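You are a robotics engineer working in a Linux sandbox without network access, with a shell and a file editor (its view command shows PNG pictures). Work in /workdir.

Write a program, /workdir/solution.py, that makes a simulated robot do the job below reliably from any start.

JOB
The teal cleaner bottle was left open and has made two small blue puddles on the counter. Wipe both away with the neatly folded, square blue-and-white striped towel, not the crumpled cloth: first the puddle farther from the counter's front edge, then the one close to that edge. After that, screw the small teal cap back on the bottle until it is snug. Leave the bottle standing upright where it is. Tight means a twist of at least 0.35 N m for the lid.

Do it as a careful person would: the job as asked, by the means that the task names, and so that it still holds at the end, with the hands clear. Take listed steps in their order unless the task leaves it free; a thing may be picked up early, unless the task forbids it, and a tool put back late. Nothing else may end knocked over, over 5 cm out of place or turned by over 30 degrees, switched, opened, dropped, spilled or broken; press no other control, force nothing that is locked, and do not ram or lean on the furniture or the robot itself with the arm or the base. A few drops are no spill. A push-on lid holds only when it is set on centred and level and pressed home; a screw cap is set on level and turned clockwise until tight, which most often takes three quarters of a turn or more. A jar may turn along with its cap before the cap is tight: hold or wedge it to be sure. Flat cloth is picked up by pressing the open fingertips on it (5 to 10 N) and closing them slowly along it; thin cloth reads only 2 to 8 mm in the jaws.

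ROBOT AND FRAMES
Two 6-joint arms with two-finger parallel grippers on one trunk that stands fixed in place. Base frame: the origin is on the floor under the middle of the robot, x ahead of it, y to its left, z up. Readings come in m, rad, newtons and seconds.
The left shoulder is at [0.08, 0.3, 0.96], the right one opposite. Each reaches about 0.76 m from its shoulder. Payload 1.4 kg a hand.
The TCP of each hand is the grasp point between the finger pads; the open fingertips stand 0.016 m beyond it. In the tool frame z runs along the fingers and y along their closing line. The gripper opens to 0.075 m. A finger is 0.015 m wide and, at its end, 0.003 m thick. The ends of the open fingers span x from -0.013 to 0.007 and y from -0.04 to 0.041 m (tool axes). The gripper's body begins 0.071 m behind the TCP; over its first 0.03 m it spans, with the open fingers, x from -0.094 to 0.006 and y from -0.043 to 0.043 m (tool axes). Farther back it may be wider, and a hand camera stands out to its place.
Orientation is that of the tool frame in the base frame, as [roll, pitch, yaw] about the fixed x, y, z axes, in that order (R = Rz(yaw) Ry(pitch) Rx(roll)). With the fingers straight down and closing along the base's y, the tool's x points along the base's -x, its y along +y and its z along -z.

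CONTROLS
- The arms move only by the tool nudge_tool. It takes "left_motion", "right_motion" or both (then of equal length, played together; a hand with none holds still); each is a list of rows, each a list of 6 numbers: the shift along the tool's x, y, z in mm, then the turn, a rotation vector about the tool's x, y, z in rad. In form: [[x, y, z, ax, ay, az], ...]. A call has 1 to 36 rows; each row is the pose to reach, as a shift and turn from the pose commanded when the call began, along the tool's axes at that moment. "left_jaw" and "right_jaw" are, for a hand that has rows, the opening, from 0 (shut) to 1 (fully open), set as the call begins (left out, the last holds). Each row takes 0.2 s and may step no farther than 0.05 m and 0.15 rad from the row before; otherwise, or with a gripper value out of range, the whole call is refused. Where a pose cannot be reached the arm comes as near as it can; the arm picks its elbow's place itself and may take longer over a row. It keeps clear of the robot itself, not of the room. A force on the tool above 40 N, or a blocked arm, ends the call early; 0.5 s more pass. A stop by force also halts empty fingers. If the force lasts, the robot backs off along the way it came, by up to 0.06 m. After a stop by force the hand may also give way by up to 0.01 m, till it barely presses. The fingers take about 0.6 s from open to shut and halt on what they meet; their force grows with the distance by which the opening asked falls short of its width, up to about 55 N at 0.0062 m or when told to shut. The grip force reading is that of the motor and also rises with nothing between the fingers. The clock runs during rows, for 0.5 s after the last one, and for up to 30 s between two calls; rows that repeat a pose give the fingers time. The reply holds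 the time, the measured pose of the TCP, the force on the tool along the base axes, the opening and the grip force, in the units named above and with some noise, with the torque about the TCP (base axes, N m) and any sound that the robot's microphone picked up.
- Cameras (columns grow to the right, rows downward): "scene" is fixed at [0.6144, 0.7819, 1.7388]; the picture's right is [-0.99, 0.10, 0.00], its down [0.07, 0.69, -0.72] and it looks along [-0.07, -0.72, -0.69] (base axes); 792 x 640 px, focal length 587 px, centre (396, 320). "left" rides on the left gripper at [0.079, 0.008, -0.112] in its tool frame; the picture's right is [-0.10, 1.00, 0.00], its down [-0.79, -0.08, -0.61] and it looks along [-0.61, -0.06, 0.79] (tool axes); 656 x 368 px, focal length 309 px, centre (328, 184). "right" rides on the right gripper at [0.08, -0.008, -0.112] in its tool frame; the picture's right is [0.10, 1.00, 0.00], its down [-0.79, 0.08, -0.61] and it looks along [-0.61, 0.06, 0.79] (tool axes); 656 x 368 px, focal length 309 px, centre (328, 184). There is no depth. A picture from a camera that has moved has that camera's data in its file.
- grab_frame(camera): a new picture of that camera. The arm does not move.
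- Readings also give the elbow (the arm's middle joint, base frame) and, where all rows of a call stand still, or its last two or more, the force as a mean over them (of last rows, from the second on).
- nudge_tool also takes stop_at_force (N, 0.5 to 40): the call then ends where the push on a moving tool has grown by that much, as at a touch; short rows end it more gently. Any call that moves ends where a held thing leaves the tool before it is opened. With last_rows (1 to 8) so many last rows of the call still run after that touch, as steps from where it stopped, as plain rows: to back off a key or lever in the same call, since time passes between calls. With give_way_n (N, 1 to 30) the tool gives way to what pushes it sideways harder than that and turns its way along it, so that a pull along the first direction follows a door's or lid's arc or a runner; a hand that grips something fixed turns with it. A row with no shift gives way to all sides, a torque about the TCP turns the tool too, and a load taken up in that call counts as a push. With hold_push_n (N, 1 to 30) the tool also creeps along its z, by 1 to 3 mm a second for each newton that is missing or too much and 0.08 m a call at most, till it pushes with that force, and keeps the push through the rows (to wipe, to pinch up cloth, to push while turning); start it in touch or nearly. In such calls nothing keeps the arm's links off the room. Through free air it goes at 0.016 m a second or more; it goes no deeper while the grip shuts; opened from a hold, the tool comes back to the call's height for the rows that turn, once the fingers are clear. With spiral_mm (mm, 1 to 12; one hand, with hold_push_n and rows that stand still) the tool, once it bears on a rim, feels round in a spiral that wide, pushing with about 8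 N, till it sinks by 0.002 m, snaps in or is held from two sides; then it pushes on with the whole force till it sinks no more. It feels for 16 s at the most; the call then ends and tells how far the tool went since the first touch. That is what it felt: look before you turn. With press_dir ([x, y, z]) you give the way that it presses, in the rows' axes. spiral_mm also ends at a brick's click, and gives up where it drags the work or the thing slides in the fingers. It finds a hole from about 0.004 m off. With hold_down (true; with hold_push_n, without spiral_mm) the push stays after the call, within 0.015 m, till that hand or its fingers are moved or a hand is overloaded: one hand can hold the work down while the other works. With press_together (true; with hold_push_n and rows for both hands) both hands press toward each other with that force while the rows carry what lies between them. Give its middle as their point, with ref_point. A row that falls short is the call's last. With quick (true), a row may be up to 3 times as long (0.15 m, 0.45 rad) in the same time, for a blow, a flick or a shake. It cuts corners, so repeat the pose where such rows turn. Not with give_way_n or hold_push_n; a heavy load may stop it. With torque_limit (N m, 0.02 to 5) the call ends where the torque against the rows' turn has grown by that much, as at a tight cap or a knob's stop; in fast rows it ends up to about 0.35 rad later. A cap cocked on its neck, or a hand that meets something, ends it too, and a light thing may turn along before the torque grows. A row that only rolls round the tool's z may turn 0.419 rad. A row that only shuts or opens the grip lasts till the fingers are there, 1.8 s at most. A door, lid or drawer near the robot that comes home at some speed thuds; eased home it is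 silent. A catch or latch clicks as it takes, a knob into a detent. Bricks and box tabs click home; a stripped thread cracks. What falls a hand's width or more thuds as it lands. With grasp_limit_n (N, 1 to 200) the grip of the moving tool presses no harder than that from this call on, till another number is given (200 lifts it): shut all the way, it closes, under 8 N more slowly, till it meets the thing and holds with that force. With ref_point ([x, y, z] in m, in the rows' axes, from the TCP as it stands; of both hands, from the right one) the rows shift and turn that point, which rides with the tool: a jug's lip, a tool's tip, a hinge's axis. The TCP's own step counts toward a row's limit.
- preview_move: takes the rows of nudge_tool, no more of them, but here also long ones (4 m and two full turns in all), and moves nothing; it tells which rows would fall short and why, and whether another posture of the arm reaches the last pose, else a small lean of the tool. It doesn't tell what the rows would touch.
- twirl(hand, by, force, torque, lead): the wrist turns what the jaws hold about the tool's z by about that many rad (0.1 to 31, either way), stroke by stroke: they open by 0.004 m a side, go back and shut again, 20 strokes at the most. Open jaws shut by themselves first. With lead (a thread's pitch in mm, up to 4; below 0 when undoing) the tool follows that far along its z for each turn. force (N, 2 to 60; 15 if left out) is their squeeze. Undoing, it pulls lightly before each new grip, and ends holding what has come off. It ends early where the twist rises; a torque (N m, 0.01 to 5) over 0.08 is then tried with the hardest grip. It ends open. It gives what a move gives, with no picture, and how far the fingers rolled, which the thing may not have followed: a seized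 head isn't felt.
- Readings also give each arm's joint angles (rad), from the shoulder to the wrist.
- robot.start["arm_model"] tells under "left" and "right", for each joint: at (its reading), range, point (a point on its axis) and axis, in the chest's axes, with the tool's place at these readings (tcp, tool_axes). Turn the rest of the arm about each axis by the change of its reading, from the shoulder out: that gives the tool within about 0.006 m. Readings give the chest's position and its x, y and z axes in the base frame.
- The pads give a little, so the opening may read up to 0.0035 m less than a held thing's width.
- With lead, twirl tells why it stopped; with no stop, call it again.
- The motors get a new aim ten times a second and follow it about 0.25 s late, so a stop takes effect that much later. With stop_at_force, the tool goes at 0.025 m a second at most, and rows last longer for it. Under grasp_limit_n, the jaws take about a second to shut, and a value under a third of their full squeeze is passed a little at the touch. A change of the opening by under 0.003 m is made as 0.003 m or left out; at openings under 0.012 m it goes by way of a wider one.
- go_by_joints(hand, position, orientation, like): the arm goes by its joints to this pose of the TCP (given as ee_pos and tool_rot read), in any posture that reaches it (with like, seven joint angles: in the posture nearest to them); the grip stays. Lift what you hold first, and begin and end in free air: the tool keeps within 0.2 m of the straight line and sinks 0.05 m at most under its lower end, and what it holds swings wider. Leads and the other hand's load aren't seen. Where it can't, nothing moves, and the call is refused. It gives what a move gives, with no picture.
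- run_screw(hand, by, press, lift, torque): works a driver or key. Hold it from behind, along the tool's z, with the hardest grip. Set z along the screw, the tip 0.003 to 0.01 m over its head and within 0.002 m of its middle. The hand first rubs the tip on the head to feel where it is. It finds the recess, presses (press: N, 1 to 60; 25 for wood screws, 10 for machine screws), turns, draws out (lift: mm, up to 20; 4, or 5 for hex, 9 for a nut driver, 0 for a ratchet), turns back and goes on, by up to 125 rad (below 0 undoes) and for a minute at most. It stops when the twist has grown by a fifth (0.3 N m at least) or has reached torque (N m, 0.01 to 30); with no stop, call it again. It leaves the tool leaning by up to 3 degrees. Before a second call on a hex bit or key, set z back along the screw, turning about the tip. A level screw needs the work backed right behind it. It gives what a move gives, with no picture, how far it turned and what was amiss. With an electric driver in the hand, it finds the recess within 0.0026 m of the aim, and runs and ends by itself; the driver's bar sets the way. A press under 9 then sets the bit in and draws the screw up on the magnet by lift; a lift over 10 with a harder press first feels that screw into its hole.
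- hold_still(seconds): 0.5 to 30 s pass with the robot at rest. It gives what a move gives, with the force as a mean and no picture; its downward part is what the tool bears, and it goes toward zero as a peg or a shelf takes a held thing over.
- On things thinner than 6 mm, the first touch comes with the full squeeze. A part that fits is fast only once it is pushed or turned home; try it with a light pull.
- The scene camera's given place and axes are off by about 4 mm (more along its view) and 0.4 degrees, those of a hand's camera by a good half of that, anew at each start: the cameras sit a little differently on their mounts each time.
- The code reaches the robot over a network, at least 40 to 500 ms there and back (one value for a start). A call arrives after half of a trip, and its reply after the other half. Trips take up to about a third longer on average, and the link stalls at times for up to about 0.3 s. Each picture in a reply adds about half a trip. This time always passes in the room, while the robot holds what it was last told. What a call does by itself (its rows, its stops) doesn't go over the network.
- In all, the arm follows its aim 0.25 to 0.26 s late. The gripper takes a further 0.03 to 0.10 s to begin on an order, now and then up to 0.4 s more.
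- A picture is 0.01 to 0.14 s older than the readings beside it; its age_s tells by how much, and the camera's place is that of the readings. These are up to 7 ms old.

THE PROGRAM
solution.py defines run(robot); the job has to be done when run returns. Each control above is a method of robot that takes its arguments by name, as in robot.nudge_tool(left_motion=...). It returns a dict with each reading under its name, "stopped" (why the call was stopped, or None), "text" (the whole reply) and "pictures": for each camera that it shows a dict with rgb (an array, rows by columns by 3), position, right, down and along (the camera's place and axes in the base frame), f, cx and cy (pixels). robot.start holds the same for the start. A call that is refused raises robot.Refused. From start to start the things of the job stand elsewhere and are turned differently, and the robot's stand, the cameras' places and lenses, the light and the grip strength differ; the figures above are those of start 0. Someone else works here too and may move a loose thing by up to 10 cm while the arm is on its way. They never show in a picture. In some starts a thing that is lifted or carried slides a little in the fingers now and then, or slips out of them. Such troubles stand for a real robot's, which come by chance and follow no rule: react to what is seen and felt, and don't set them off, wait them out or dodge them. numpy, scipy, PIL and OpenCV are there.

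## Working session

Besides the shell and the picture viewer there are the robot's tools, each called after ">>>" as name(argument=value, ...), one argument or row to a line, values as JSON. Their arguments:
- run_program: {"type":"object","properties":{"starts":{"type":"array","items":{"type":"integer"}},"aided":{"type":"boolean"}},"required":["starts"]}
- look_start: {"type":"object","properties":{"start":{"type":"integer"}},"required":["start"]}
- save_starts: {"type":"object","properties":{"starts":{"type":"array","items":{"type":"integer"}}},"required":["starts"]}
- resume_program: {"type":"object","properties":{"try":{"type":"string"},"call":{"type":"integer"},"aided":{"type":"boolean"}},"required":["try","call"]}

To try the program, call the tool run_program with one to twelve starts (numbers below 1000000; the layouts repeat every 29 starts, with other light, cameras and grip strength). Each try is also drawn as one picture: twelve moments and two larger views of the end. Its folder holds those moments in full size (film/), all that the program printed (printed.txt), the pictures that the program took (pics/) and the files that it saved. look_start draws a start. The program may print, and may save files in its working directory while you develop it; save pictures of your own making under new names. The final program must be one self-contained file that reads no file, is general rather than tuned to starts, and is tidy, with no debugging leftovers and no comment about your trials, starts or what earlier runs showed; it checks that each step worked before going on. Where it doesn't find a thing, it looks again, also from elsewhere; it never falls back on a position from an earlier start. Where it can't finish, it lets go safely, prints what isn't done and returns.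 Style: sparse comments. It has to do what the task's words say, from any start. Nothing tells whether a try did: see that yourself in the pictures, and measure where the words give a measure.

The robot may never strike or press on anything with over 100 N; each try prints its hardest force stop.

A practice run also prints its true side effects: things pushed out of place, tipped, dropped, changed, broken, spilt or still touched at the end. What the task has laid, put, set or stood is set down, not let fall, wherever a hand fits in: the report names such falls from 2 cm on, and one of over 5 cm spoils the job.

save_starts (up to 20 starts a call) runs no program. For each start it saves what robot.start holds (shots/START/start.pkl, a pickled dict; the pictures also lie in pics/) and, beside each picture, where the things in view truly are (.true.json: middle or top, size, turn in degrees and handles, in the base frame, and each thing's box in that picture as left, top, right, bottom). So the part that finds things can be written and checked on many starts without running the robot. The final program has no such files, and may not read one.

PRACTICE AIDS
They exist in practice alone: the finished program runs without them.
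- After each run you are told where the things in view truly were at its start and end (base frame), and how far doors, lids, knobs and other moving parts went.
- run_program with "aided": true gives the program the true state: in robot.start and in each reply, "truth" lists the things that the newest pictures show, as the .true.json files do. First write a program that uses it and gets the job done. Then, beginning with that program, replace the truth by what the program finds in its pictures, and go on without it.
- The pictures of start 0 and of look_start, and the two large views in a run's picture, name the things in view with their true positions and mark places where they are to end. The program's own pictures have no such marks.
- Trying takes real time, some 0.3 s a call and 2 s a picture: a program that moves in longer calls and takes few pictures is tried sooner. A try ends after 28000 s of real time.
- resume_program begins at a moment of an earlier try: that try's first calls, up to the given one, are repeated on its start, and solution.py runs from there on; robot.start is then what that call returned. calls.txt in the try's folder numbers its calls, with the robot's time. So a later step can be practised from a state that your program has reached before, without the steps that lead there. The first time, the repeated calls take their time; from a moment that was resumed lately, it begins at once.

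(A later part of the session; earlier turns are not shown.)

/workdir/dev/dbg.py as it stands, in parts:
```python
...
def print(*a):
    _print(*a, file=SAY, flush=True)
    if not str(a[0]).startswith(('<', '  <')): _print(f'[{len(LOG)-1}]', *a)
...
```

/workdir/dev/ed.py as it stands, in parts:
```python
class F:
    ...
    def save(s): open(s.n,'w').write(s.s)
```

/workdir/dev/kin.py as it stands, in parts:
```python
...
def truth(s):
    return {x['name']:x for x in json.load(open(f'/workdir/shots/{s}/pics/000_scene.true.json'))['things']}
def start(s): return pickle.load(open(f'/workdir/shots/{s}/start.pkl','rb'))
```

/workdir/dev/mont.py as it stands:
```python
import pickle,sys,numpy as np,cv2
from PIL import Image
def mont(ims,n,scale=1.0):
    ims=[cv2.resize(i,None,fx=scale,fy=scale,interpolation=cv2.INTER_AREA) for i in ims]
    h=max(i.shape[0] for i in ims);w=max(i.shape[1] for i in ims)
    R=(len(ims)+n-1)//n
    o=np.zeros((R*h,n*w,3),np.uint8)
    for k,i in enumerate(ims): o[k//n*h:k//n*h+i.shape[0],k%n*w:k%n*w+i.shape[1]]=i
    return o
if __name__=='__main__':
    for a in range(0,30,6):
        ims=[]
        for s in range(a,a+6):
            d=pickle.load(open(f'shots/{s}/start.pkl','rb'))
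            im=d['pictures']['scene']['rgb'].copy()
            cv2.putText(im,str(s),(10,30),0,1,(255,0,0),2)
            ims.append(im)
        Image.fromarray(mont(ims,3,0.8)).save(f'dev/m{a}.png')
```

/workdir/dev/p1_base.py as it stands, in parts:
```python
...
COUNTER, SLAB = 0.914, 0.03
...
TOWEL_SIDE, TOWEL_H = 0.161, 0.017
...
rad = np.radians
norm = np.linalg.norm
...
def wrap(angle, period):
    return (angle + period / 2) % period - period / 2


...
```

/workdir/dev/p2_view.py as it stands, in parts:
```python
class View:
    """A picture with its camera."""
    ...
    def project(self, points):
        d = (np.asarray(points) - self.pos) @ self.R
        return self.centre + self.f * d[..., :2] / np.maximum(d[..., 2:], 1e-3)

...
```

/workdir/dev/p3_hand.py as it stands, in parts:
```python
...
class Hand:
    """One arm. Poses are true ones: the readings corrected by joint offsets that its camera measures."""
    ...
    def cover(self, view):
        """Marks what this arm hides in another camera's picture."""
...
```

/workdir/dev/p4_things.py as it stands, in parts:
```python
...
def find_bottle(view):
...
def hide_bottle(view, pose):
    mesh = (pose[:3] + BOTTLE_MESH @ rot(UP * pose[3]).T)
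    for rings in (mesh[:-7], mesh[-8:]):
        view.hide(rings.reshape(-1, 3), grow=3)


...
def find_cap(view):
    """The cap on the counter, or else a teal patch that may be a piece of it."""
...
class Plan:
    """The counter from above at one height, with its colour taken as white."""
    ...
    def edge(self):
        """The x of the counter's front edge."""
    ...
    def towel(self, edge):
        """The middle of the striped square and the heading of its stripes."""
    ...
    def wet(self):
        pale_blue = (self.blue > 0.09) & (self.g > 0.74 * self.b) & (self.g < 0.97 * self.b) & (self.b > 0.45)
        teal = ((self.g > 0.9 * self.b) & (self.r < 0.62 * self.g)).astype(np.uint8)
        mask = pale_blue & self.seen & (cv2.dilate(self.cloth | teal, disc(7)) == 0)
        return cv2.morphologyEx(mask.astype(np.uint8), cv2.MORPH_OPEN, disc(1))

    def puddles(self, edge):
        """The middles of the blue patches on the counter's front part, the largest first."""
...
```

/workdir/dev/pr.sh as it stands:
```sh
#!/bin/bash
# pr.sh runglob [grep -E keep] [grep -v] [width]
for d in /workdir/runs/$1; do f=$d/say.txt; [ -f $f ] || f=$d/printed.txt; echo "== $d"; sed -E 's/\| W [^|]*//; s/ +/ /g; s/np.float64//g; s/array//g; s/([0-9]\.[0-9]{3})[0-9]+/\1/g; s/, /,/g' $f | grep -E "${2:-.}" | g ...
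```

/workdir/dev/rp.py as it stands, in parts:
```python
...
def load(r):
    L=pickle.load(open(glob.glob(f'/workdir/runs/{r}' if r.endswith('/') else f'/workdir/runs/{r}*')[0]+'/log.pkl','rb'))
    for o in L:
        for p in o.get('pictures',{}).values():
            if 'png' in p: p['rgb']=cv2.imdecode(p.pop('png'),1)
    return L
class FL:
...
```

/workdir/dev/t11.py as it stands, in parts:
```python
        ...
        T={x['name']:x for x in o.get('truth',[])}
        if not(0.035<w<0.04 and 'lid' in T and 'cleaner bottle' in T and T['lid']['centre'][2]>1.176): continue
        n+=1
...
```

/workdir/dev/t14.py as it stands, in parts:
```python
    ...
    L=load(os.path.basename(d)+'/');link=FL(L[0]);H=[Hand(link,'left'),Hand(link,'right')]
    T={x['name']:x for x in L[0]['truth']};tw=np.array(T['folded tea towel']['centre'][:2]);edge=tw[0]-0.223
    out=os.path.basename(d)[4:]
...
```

>>> save_starts(
  starts=[80,81,82,83,84,85,86,87,88,89,90,91,92,93,94,95,96,97,98,99],
)

```text
shots/80: start.pkl, pics/000_scene.true.json, pics/000_right.true.json, pics/000_left.true.json
shots/81: start.pkl, pics/000_scene.true.json, pics/000_right.true.json, pics/000_left.true.json
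shots/82: start.pkl, pics/000_scene.true.json, pics/000_right.true.json, pics/000_left.true.json
shots/83: start.pkl, pics/000_scene.true.json, pics/000_right.true.json, pics/000_left.true.json
shots/84: start.pkl, pics/000_scene.true.json, pics/000_right.true.json, pics/000_left.true.json
shots/85: start.pkl, pics/000_scene.true.json, pics/000_right.true.json, pics/000_left.true.json
shots/86: start.pkl, pics/000_scene.true.json, pics/000_right.true.json, pics/000_left.true.json
shots/87: start.pkl, pics/000_scene.true.json, pics/000_right.true.json, pics/000_left.true.json
shots/88: start.pkl, pics/000_scene.true.json, pics/000_right.true.json, pics/000_left.true.json
shots/89: start.pkl, pics/000_scene.true.json, pics/000_right.true.json, pics/000_left.true.json
shots/90: start.pkl, pics/000_scene.true.json, pics/000_right.true.json, pics/000_left.true.json
shots/91: start.pkl, pics/000_scene.true.json, pics/000_right.true.json, pics/000_left.true.json
shots/92: start.pkl, pics/000_scene.true.json, pics/000_right.true.json, pics/000_left.true.json
shots/93: start.pkl, pics/000_scene.true.json, pics/000_right.true.json, pics/000_left.true.json
shots/94: start.pkl, pics/000_scene.true.json, pics/000_right.true.json, pics/000_left.true.json
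shots/95: start.pkl, pics/000_scene.true.json, pics/000_right.true.json, pics/000_left.true.json
shots/96: start.pkl, pics/000_scene.true.json, pics/000_right.true.json, pics/000_left.true.json
shots/97: start.pkl, pics/000_scene.true.json, pics/000_right.true.json, pics/000_left.true.json
shots/98: start.pkl, pics/000_scene.true.json, pics/000_right.true.json, pics/000_left.true.json
shots/99: start.pkl, pics/000_scene.true.json, pics/000_right.true.json, pics/000_left.true.json
```

```bash
cd /workdir/dev; grep -c "out of reach" ../runs/02[0-3]_*/say.txt | grep -v ':0'; cat > t15.py <<'E'
from rp import *
from kin import truth,start
import sys
rows=[]
for s in range(100):
    d=start(s);T=truth(s) if 'folded tea towel' in truth(s) else truth(s%29)
    w=np.array(T['folded tea towel']['centre'][:2]);edge=w[0]-0.223
    link=FL(d);v=View(d['pictures']['scene'])
    for side in('left','right'): Hand(link,side).cover(v)
    b=find_bottle(v)
    if b is not None: hide_bottle(v,b)
    P=Plan(v);e=P.edge()
    true=[w+[-0.02,-0.165],w+[-0.15,-0.065]]
    pud=P.puddles(edge)
    tag=[min(range(2),key=lambda k:norm(p-true[k])) if min(norm(p-t) for t in true)<0.035 else str(p.round(2)) for p in pud]
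    near=[norm(P.points[...,:2]-t,axis=-1)<0.05 for t in true]
    vis=[round(float(P.seen[norm(P.points[...,:2]-t,axis=-1)<0.025].mean()),1) for t in true]
    zone=(P.points[...,0]>edge+.01)&(P.points[...,0]<edge+.3)&(P.points[...,1]<w[1]+.05)&(P.points[...,1]>w[1]-.3)
    stray=(P.wet()>0)&zone&~near[0]&~near[1]
    core=[(P.blue>0.12)&(norm(P.points[...,:2]-p,axis=-1)<0.012) for p,t in zip(pud,tag) if t in(0,1)]
    col=[np.round([np.median(c[m]) for c in(P.r,P.g,P.b,P.blue)],2) for m in core if m.any()]
    rows+=col
    bt=T['cleaner bottle'];be=None if b is None else np.r_[(b[:2]-bt['centre'][:2])*1e3,np.degrees(wrap(b[3]-rad(bt['yaw']),np.pi))].round()
    tw=Plan(v,COUNTER+TOWEL_H/2).towel(edge);te=None if tw is None else ((tw[0]-w)*1e3).round()
    cap=find_cap(v);ce=None if cap is None else ((cap[:2]-truth(s%29)['lid']['centre'][:2])*1e3).round()
    bad=any(t not in(0,1) for t in tag) or any(vis[k]>0.7 and k not in tag for k in(0,1)) or stray.sum()>8 or e is None or abs(e-edge)>0.025 or be is None or np.abs(be[:2]).max()>25 or abs(be[2])>8 or (te is not None and np.abs(te).max()>25) or (ce is not None and np.abs(ce).max()>30)
    if bad: print(s,tag,'vis',vis,'stray',stray.sum(),'edge',None if e is None else round((e-edge)*1e3),'bottle',be,'towel',te,'cap',ce,'sat',int((v.rgb.min(2)>245).sum()))
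print(np.percentile(np.array(rows),[0,2,50,98,100],axis=0))
E
timeout 560 python3 t15.py
```

```text
../runs/020_start6/say.txt:5
../runs/020_start9/say.txt:5
../runs/023_start29/say.txt:4
../runs/023_start31/say.txt:1
../runs/023_start38/say.txt:2
12 [0, 1] vis [1.0, 1.0] stray 23 edge -16 bottle [-8.  8. -2.] towel [-10.  20.] cap [-13.  17.] sat 984
38 [1, 0, '[0.52 0.35]', '[ 0.57 -0.26]'] vis [1.0, 1.0] stray 292 edge 8 bottle [ 4.  7. -1.] towel [ 8. -8.] cap [7. 5.] sat 1129
62 [1, 0, '[0.4  0.36]'] vis [1.0, 1.0] stray 0 edge 1 bottle [ 5.  1. -1.] towel [  8. -10.] cap [4. 0.] sat 384
84 [1, 0] vis [1.0, 1.0] stray 0 edge -1 bottle [-11.   5.  -4.] towel [ -2. -26.] cap [-2. -9.] sat 71
87 [1] vis [1.0, 1.0] stray 0 edge 8 bottle [ 3. 13. -2.] towel [8. 2.] cap [7. 9.] sat 1453
89 [1, 0] vis [1.0, 1.0] stray 65 edge 1 bottle [-1.  5. -0.] towel [ 2. -2.] cap [0. 6.] sat 172
[[0.55  0.73  0.88  0.17 ]
 [0.59  0.779 0.92  0.179]
 [0.66  0.85  1.    0.2  ]
 [0.822 1.021 1.193 0.22 ]
 [1.06  1.31  1.56  0.23 ]]
```

```bash
cd /workdir/dev; grep -B2 -A3 "out of reach" ../runs/023_start31/say.txt | cut -d'|' -f1 | cut -c1-220; python3 - <<'E'
from rp import *
from kin import truth,start
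ims=[]
for s in (12,38,62,87,89):
    d=start(s);v=View(d['pictures']['scene']);P=Plan(v)
    top=np.clip(np.stack([P.r,P.g,P.b],-1)*150,0,255).astype(np.uint8)
    raw=cv2.remap(v.rgb,v.project(P.points).astype(np.float32),None,cv2.INTER_LINEAR)
    m=top.copy();m[P.wet()>0]=(255,0,0)
    ims.append(np.vstack([x[30:300,250:530][::-1,::-1] for x in(raw,top,m)]))
Image.fromarray(np.hstack(ims)).save('v.png')
E
```

```text
<82> at cap [ 0.8418 -0.5589  6.4166] 
<83> gripped 0.0379 
  <90> TEXT left hand out of reach, approached as far as the arm can: row 1 (row 1: the arm can't take that pose from this posture; short by 0.0 m and 0.052 rad)
<94> cap [0.5182 0.0262 0.926 ] [ 0.5329 -0.1475  0.9016  0.194 ] 
<97> inspect [ 0.5322 -0.1581  0.9251  0.1959] 0.25 0.4589443997896049 0.4577920117546705 
<97> close look [0.5268 0.0203 0.9275] [0.5293 0.021  0.926 ] 
```

View /workdir/dev/v.png

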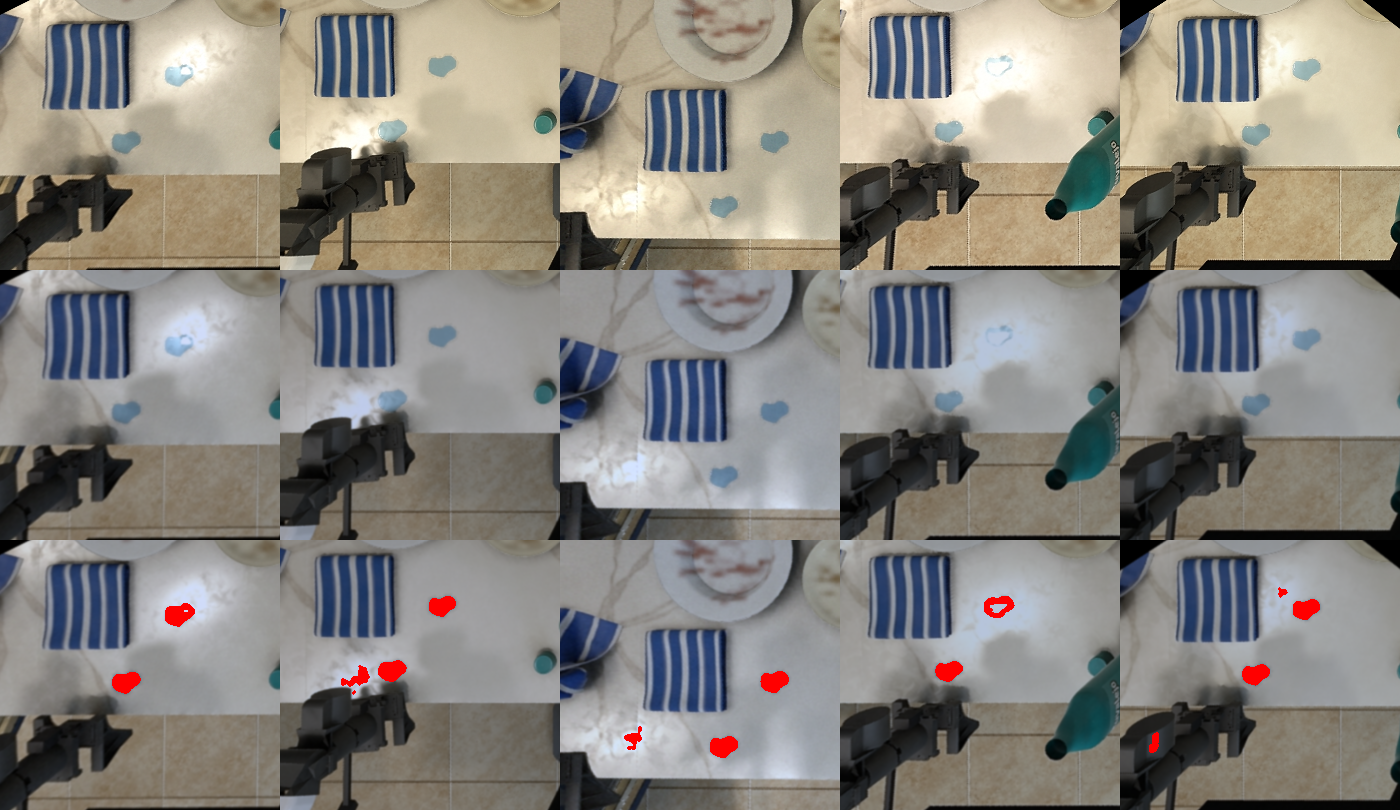

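```bash
cd /workdir/dev; ./pr.sh '023_start31' '.' 'hook|twist|sight' 190 | sed -n 12,36p; python3 - <<'E'
from rp import *
from kin import truth,start
W=[]
for s in range(100):
    d=start(s);v=View(d['pictures']['scene']);P=Plan(v)
    w=np.array(truth(s%29)['folded tea towel']['centre'][:2]);edge=w[0]-0.223
    raw=cv2.GaussianBlur(cv2.remap(v.img,v.project(P.points).astype(np.float32),None,cv2.INTER_LINEAR),(0,0),0.8)
    W.append(np.median(raw[...,0]/np.maximum(P.r,1e-3)*P.seen,axis=None,) if 0 else float((raw[...,0][P.seen]/np.maximum(P.r[P.seen],1e-3)).max()))
    if s in(12,38,62,87,89):
        true=[w+[-0.02,-0.165],w+[-0.15,-0.065]]
        near=sum(norm(P.points[...,:2]-t,axis=-1)<0.04 for t in true)>0
        m=(P.wet()>0)&(P.points[...,0]>edge+.01)&(P.points[...,0]<edge+.3)
        for name,k in(('stray',m&~near),('puddle',m&near)):
            if k.any(): print(s,name,k.sum(),'raw r',np.percentile(raw[...,0][k],[0,5,50,95]).round(),'r',np.percentile(P.r[k],[0,5,50,95]).round(2),'white',round(W[-1]))
print(np.percentile(W,[0,5,50,95,100]))
E
```

```text
<53> towel (([0.676,0.27 ]),(-0.209)) [ 0.209 0.015 0.015 0.587 0.996 -0.728] | B [0.543,-0.16,1.038] -169.0 0 C [0.55,-0.08,0.926] -90.0 0
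<53> wet 0.0 | B [0.543,-0.16,1.038] -169.0 0 C [0.55,-0.08,0.926] -90.0 0
<53> hold 0.01 50 | B [0.543,-0.16,1.038] -169.0 0 C [0.55,-0.08,0.926] -90.0 0
<55> at hover (([0.676,0.286]),(-0.209)) | B [0.543,-0.16,1.038] -169.0 0 C [0.55,-0.08,0.926] -90.0 0
<57> pressed [-0.149 -0.477 0.046] [-0.170 0.156 0.184] | B [0.543,-0.16,1.038] -169.0 0 C [0.55,-0.08,0.926] -90.0 0
<63> towel (([0.68 ,0.286]),(-0.104)) [ 0.209 0.015 0.015 0.587 0.996 -0.728] | B [0.543,-0.16,1.038] -169.0 0 C [0.55,-0.08,0.926] -90.0 0
<67> cap [ 0.553 -0.065 0.926 ] [ 0.532 -0.147 0.901 3.331] | B [0.543,-0.16,1.038] -169.0 0 C [0.55,-0.08,0.926] -90.0 0
<70> inspect None 0.0 0.457 0.451 | B [0.543,-0.16,1.038] -169.0 0 C [0.55,-0.08,0.926] -90.0 0
<70> close look [ 0.552 -0.081 0.927] [ 0.554 -0.081 0.926 ] | B [0.543,-0.16,1.038] -169.0 0 C [0.55,-0.08,0.926] -90.0 0
<70> grasp left [-70. 39.] 0.053 | B [0.543,-0.16,1.038] -169.0 0 C [0.55,-0.08,0.926] -90.0 0
<74> close look [ 0.547 -0.087 0.931 ] | B [0.543,-0.16,1.038] -169.0 0 C [0.55,-0.08,0.926] -90.0 0
<82> at cap [ 0.841 -0.558 6.416] | B [0.543,-0.16,1.038] -169.0 0 C [0.55,-0.08,0.926] -90.0 0
<83> gripped 0.037 | B [0.543,-0.16,1.038] -169.0 0 C [0.549,-0.081,0.926] -90.0 0
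 <90> TEXT left hand out of reach,approached as far as the arm can: row 1 (row 1: the arm can't take that pose from this posture; short by 0.0 m and 0.052 rad)
<94> cap [0.518 0.026 0.926 ] [ 0.532 -0.147 0.901 0.194 ] | B [0.543,-0.16,1.038] -169.0 0 C [0.524,0.019,0.926] -52.0 0
<97> inspect [ 0.532 -0.158 0.925 0.195] 0.25 0.458 0.457 | B [0.543,-0.16,1.038] -169.0 0 C [0.524,0.019,0.926] -52.0 0
<97> close look [0.526 0.020 0.927] [0.529 0.021 0.926 ] | B [0.543,-0.16,1.038] -169.0 0 C [0.524,0.019,0.926] -52.0 0
<97> grasp right [ 0. 11.] 0.066 | B [0.543,-0.16,1.038] -169.0 0 C [0.524,0.019,0.926] -52.0 0
<100> close look [0.521 0.015 0.930] | B [0.543,-0.16,1.038] -169.0 0 C [0.524,0.019,0.926] -52.0 0
<108> at cap [0.850 0.721 3.208] | B [0.543,-0.16,1.038] -169.0 0 C [0.524,0.019,0.926] -52.0 0
<109> gripped 0.037 | B [0.543,-0.16,1.038] -169.0 0 C [0.523,0.021,0.926] -52.0 0
<112> bottle [ 0.533 -0.147 0.902 0.180] 10.327 0.905 | B [0.543,-0.16,1.038] -169.0 0 C [0.432,-0.173,1.169] -34.0 2
<115> dip [ 7. 41.679] | B [0.543,-0.16,1.038] -169.0 0 C [0.545,-0.162,1.197] -34.0 2
<140> seated [ 1.232 -1.650 -0.074] | B [0.541,-0.162,1.038] -169.0 0 C [0.542,-0.163,1.157] 8.0 1
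<143> bottle [ 0.534 -0.166 0.916 -0.389] -22.326 0.726 | B [0.54,-0.171,1.039] 161.0 1 C [0.539,-0.169,1.156] -71.0 1
12 stray 190 raw r [ 76. 107. 122. 202.] r [0.42 0.58 0.67 1.11] white 183
12 puddle 767 raw r [102. 106. 171. 245.] r [0.56 0.58 0.93 1.34] white 183
38 stray 480 raw r [235. 254. 255. 255.] r [1.18 1.27 1.27 1.28] white 200
38 puddle 871 raw r [ 91. 133. 150. 185.] r [0.45 0.67 0.75 0.93] white 200
62 stray 213 raw r [ 67. 247. 254. 255.] r [0.37 1.38 1.42 1.42] white 179
62 puddle 923 raw r [108. 111. 119. 151.] r [0.6  0.62 0.67 0.84] white 179
87 puddle 820 raw r [139. 145. 188. 253.] r [0.66 0.69 0.9  1.21] white 209
89 stray 62 raw r [250. 251. 251. 253.] r [1.2  1.2  1.2  1.21] white 209
89 puddle 851 raw r [126. 129. 152. 180.] r [0.6  0.62 0.73 0.86] white 209
[146.9856 155.1514 184.3977 216.482  240.1908]
```

```bash
cd /workdir/dev; ls; cat mk.sh fin.py; wc -l p*.py; cat p1*.py p2*.py
```

```text
bfit.py
blk.py
bottle.npy
dbg.py
e1.py
e10.py
e2.py
e3.py
e4.py
e5.py
e6.py
e7.py
e8.py
e9.py
ed.py
fin.py
ident.py
kin.py
lag.py
lib0.py
m0.png
m12.png
m18.png
m24.png
m6.png
mk.sh
model5.py
mont.py
noskip.py
p1_base.py
p2_view.py
p3_hand.py
p4_things.py
p5_job.py
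p6_021.txt
p6_cap.py
p6_old.txt
p7_run.py
pm.py
pr.sh
r2.py
r3.py
reach.py
rp.py
sights.pkl
skip.py
t1.py
t10.py
t11.py
t12.py
t13.py
t14.py
t15.py
t2.py
t3.py
t4.py
t5.py
t6.py
t7.py
t8.py
t9.py
v.png
v1.png
vp.py
vp2.py
#!/bin/bash
cd /workdir/dev; cat p1_base.py p2_view.py p3_hand.py "$@" > ../solution.py; python3 -m py_compile ../solution.py
import re
s=''.join(open('/workdir/dev/'+n).read() for n in 'p1_base.py p2_view.py p3_hand.py p4_things.py p5_job.py p6_cap.py p7_run.py'.split())
out=[]
for l in s.split('\n'):
    t=l.strip()
    if re.match(r'((self\.)?hand\.look\(\); |room\.scene\(\); )?say\(',t) or t.endswith('# dbg'): continue
    out.append(l.replace('if not SKIP_WIPE: ',''))
s='\n'.join(out)
s=re.sub(r'\n{4,}','\n\n\n',s)
s=re.sub(r'(?<=[^\n])\n\n?(class |def )',r'\n\n\n\1',s)
open('/workdir/solution.py','w').write(s.rstrip()+'\n')
   66 p1_base.py
  190 p2_view.py
  263 p3_hand.py
  188 p4_things.py
  236 p5_job.py
  557 p6_cap.py
   27 p7_run.py
   11 pm.py
 1538 total
import itertools

import cv2
import numpy as np
from scipy.ndimage import map_coordinates
from scipy.optimize import least_squares
from scipy.spatial import ConvexHull
from scipy.spatial.transform import Rotation

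# Sizes of the things and of the furniture, in m.
COUNTER, SLAB = 0.914, 0.03
CAP_R, CAP_H, MOUTH_R = 0.020, 0.024, 0.018
NECK_R, NECK_TOP = 0.0171, 0.2335
SEATED, PERCHED = 0.009, 0.026  # the cap's middle over the neck's top: on the thread, and merely resting there
BOTTLE_PROFILE = np.array([  # height, half length, half width, squareness
    [0.000, 0.0460, 0.0270, 3.0], [0.004, 0.0495, 0.0300, 3.0], [0.155, 0.0498, 0.0300, 2.9],
    [0.166, 0.0480, 0.0290, 2.6], [0.190, 0.0346, 0.0245, 2.3], [0.210, 0.0230, 0.0203, 2.1],
    [0.221, 0.0182, 0.0174, 2.0], [NECK_TOP, NECK_R, NECK_R, 2.0]])
TOWEL_SIDE, TOWEL_H = 0.161, 0.017
JAW_SPAN = 0.075
FINGERTIP = np.array([0.007, 0.0, 0.016])  # its lower corner, in tool axes

UP = np.array([0.0, 0.0, 1.0])
rad = np.radians
norm = np.linalg.norm


class Trouble(Exception):
    pass


def rot(v):
    return Rotation.from_rotvec(v).as_matrix()


def rotvec(R):
    return Rotation.from_matrix(R).as_rotvec()


def unit(v):
    return v / norm(v, axis=-1, keepdims=True)


def heading(angle):
    return np.array([np.cos(angle), np.sin(angle), 0.0])


def wrap(angle, period):
    return (angle + period / 2) % period - period / 2


def aim(yaw, pitch):
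    """Tool axes with a level closing line and the fingers pitched below the horizon."""
    z = heading(yaw) * np.cos(pitch) - UP * np.sin(pitch)
    y = heading(yaw + np.pi / 2)
    return np.column_stack([np.cross(y, z), y, z])


def yaw_of(R):
    return np.arctan2(-R[0, 1], R[1, 1])


def disc(radius):
    return cv2.getStructuringElement(cv2.MORPH_ELLIPSE, (2 * radius + 1,) * 2)


class View:
    """A picture with its camera."""

    def __init__(self, picture):
        self.rgb = picture["rgb"]
        self.img = self.rgb.astype(np.float32)
        self.f = picture["f"]
        self.centre = np.array([picture["cx"], picture["cy"]]) - 0.5
        self.pos = np.array(picture["position"], float)
        axes = np.column_stack([picture["right"], picture["down"], picture["along"]])
        self.R = Rotation.from_matrix(axes).as_matrix()
        self.size = np.array(self.rgb.shape[1::-1])
        self.hidden = np.zeros(self.rgb.shape[:2], np.uint8)
        self.arms = []
        pixels = self.img[::4, ::4].reshape(-1, 3)
        low, high = np.percentile(pixels.min(1), [60, 90])
        white = np.median(pixels[(pixels.min(1) >= low) & (pixels.min(1) <= high)], 0) + 1
        r, g, b = (cv2.GaussianBlur(self.img, (0, 0), 0.7) * (white.mean() / white)).transpose(2, 0, 1)
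        green = (g - r) / (g + r + 25)
        hue = np.clip((0.34 - np.abs(b - g) / (g + 12)) / 0.1, 0, 1)
        self.teal = (green > 0.14) & (hue > 0.5) & (b < 1.1 * g + 4)
        self.tint = (np.sqrt(np.clip((green - 0.02) / 0.16, 0, 1)) * hue).astype(np.float32)

    def project(self, points):
        d = (np.asarray(points) - self.pos) @ self.R
        return self.centre + self.f * d[..., :2] / np.maximum(d[..., 2:], 1e-3)

    def rays(self, uv):
        d = (np.asarray(uv, float) - self.centre) / self.f
        return np.concatenate([d, np.ones_like(d[..., :1])], -1) @ self.R.T

    def on_level(self, uv, z):
        d = self.rays(uv)
        return self.pos + d * (z - self.pos[2]) / np.minimum(d[..., 2:], -1e-6)

    def inside(self, uv, margin=1):
        return np.all((uv >= margin) & (uv <= self.size - 1 - margin), -1)

    def sample(self, layer, uv):
        return map_coordinates(layer, [uv[..., 1], uv[..., 0]], order=1, mode="nearest")

    def hide(self, points, grow=0):
        hull = cv2.convexHull(np.clip(self.project(points), -5000, 5000).astype(np.int32))
        cv2.fillConvexPoly(self.hidden, hull, 1)
        if grow:
            cv2.polylines(self.hidden, [hull], True, 1, 2 * grow)


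def outline(view, foot, axis, radius, height, parts, bevel=0.0):
    """Picture points and outward normals of a cylinder's outline.

    parts maps "top", "foot" and "side" to the share of each that is wanted."""
    toward = view.pos - foot
    level = toward @ axis
    flat = toward - level * axis
    u = unit(flat)
    v = np.cross(axis, u)
    tangent = np.arccos(min(0.99, radius / norm(flat)))
    points, along = [], []
    for name, h, r, far in (("top", height, radius - bevel, level > height), ("foot", 0.0, radius, level < 0)):
        if name in parts:
            a = np.linspace(-1, 1, 25) * parts[name]
            a = np.pi + a * (np.pi - tangent) if far else a * tangent
            c, s = np.cos(a)[:, None], np.sin(a)[:, None]
            points.append(foot + h * axis + r * (c * u + s * v))
            along.append(c * v - s * u)
    if "side" in parts:
        h = np.linspace(*parts["side"], 10)[:, None] * height
        for a in (tangent, -tangent):
            points.append(foot + h * axis + radius * (np.cos(a) * u + np.sin(a) * v))
            along.append(np.tile(axis, (10, 1)))
    points, along = np.vstack(points), np.vstack(along)
    uv = view.project(points)
    normals = unit(view.project(points + 1e-4 * along) - uv) @ [[0, 1], [-1, 0]]
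    middle = view.project(foot + axis * height / 2)
    return uv, normals * np.sign(np.sum(normals * (uv - middle), 1))[:, None]


def search_outline(view, shape, guess, reach):
    """The place within reach of the guess where the shape best borders a teal patch."""
    ray = unit(guess - view.pos)
    distance = norm(guess - view.pos)
    best = (-1.0, guess)
    pad = int(min(220, 1.3 * reach * view.f / distance)) + 2
    layer = np.pad(np.where(view.hidden > 0, np.nan, view.tint), 2 * pad + 8, constant_values=np.nan)
    for scale in np.exp(np.arange(-1, 1.01, 0.25) * min(reach / distance, 0.2)):
        place = view.pos + ray * distance * scale
        uv, normals = shape(place)
        score = np.zeros((2 * pad + 1, 2 * pad + 1), np.float32)
        gap = np.clip(0.0012 * view.f / distance, 1.5, 3.0)
        for point, normal in zip(uv, normals):
            if view.inside(point, 6 - pad):
                (u0, v0), (u1, v1) = np.round([point - gap * normal, point + gap * normal]).astype(int) + pad + 8
                n = 2 * pad + 1
                score += np.nan_to_num(layer[v0:v0 + n, u0:u0 + n] - layer[v1:v1 + n, u1:u1 + n])
        v, u = np.unravel_index(score.argmax(), score.shape)
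        if score[v, u] / len(uv) > best[0]:
            moved = view.rays(view.project(place) + [u - pad, v - pad])
            best = (score[v, u] / len(uv), view.pos + moved * ((place - view.pos) @ view.R[:, 2]))
    return best


def find_edges(view, layer, uv, normals, reach):
    """For each point, how far along its normal the layer falls off, and a weight."""
    steps = np.arange(-reach - 3, reach + 3.01, 0.5)
    at = uv[:, None] + steps[None, :, None] * normals[:, None]
    colour = np.stack([view.sample(view.img[..., k], at) for k in range(3)], -1)
    values = view.sample(layer, at)
    slope = norm(colour[:, 2:] - colour[:, :-2], axis=-1)[:, 5:-5]
    border = np.clip(values[:, :-12] - values[:, 12:], 0, 1)
    offsets = steps[6:-6]
    peak = (slope * border).argmax(1)
    rows = np.arange(len(uv))
    near = (np.abs(offsets - offsets[peak][:, None]) < 1.6) * slope ** 2 + 1e-9
    shift = (near * offsets).sum(1) / near.sum(1)
    weight = np.clip(slope[rows, peak] / 20, 0, 1) * (border[rows, peak] > 0.25)
    clear = view.inside(uv + shift[:, None] * normals, 3) & (view.sample(view.hidden, uv) == 0)
    return uv + shift[:, None] * normals, normals, weight * clear


def fit_outline(view, shape, start, spread, prior=None, hollow=None):
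    """Refines the shape's parameters on the picture's edges; also gives the share of edges that agree.

    hollow is a further shape along which light gives way to dark."""
    x = np.array(start, float)
    prior = start if prior is None else prior
    parts = [(shape, view.tint, 1)] + ([(hollow, np.log(view.img[..., 1] + 8), 2.5)] if hollow else [])
    for reach in (5, 3, 2.5):
        found = [find_edges(view, layer, *part(x), reach * wider) for part, layer, wider in parts]
        edges, normals, weight = (np.concatenate(column) for column in zip(*found))

        def off(y):
            return np.sum((np.vstack([part(y)[0] for part, _, _ in parts]) - edges) * normals, 1)

        x = least_squares(lambda y: np.r_[weight * off(y) / 0.4, (y - prior) / spread], x,
                          loss="soft_l1", x_scale=spread, max_nfev=12).x
    return x, np.mean((weight > 0.15) & (np.abs(off(x)) < 1.2))


def neck_shape(view, axis=UP):
    return lambda top: outline(view, top - 0.016 * axis, axis, NECK_R, 0.016, {"top": 0.95, "side": (0.45, 0.92)})


def cap_shape(view, parts, axis=UP):
    def shape(x):
        a = axis if len(x) == 3 else unit(axis + np.r_[x[3:], 0])
        return outline(view, x[:3] - a * CAP_H / 2, a, CAP_R, CAP_H, parts, bevel=0.0016)

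    return shape


def mouth_shape(view):
    """The near half of the opening of a cap that is seen from below."""
    def shape(x):
        axis = unit(UP + np.r_[x[3:], 0])
        uv, normals = outline(view, x[:3] - axis * (CAP_H / 2 + 0.01), axis, MOUTH_R, 0.01, {"top": 0.7})
        return uv, -normals

    return shape


STANDING_CAP = {"top": 0.9, "foot": 0.9, "side": (0.1, 0.85)}
SCREWED_CAP = {"top": 0.9, "side": (0.1, 0.85)}
HELD_CAP = {"top": 0.55, "foot": 0.97, "side": (0.02, 0.25)}


def locate(view, shape, guess, reach, least=0.5):
    score, place = search_outline(view, shape, guess, reach)
    if score < 0.3:
        return None
    place, share = fit_outline(view, shape, place, np.full(3, 0.02))
    return place if share >= least else None


def box(low, high):
    return np.stack(np.meshgrid(*zip(low, high)), -1).reshape(-1, 3)


def straight_edges(view):
    """Normals of the planes through the camera and each straight edge, and the edges' lengths."""
    grey = np.clip(330 * (view.img.mean(2) / 255) ** 0.6, 0, 255).astype(np.uint8)
    found = cv2.createLineSegmentDetector(cv2.LSD_REFINE_STD, 0.8, 0.6, 1.0).detect(grey)[0]
    ends = np.zeros((0, 2, 2)) if found is None else found.reshape(-1, 2, 2)
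    skip = cv2.dilate(view.hidden | view.teal, np.ones((15, 15), np.uint8))
    lengths = norm(ends[:, 0] - ends[:, 1], axis=1)
    covered = sum(view.sample(skip, ends[:, 0] * t + ends[:, 1] * (1 - t)) for t in (0.1, 0.5, 0.9))
    keep = (lengths > 18) & (covered < 2)
    return unit(np.cross(view.rays(ends[keep, 0]), view.rays(ends[keep, 1]))), lengths[keep]
```

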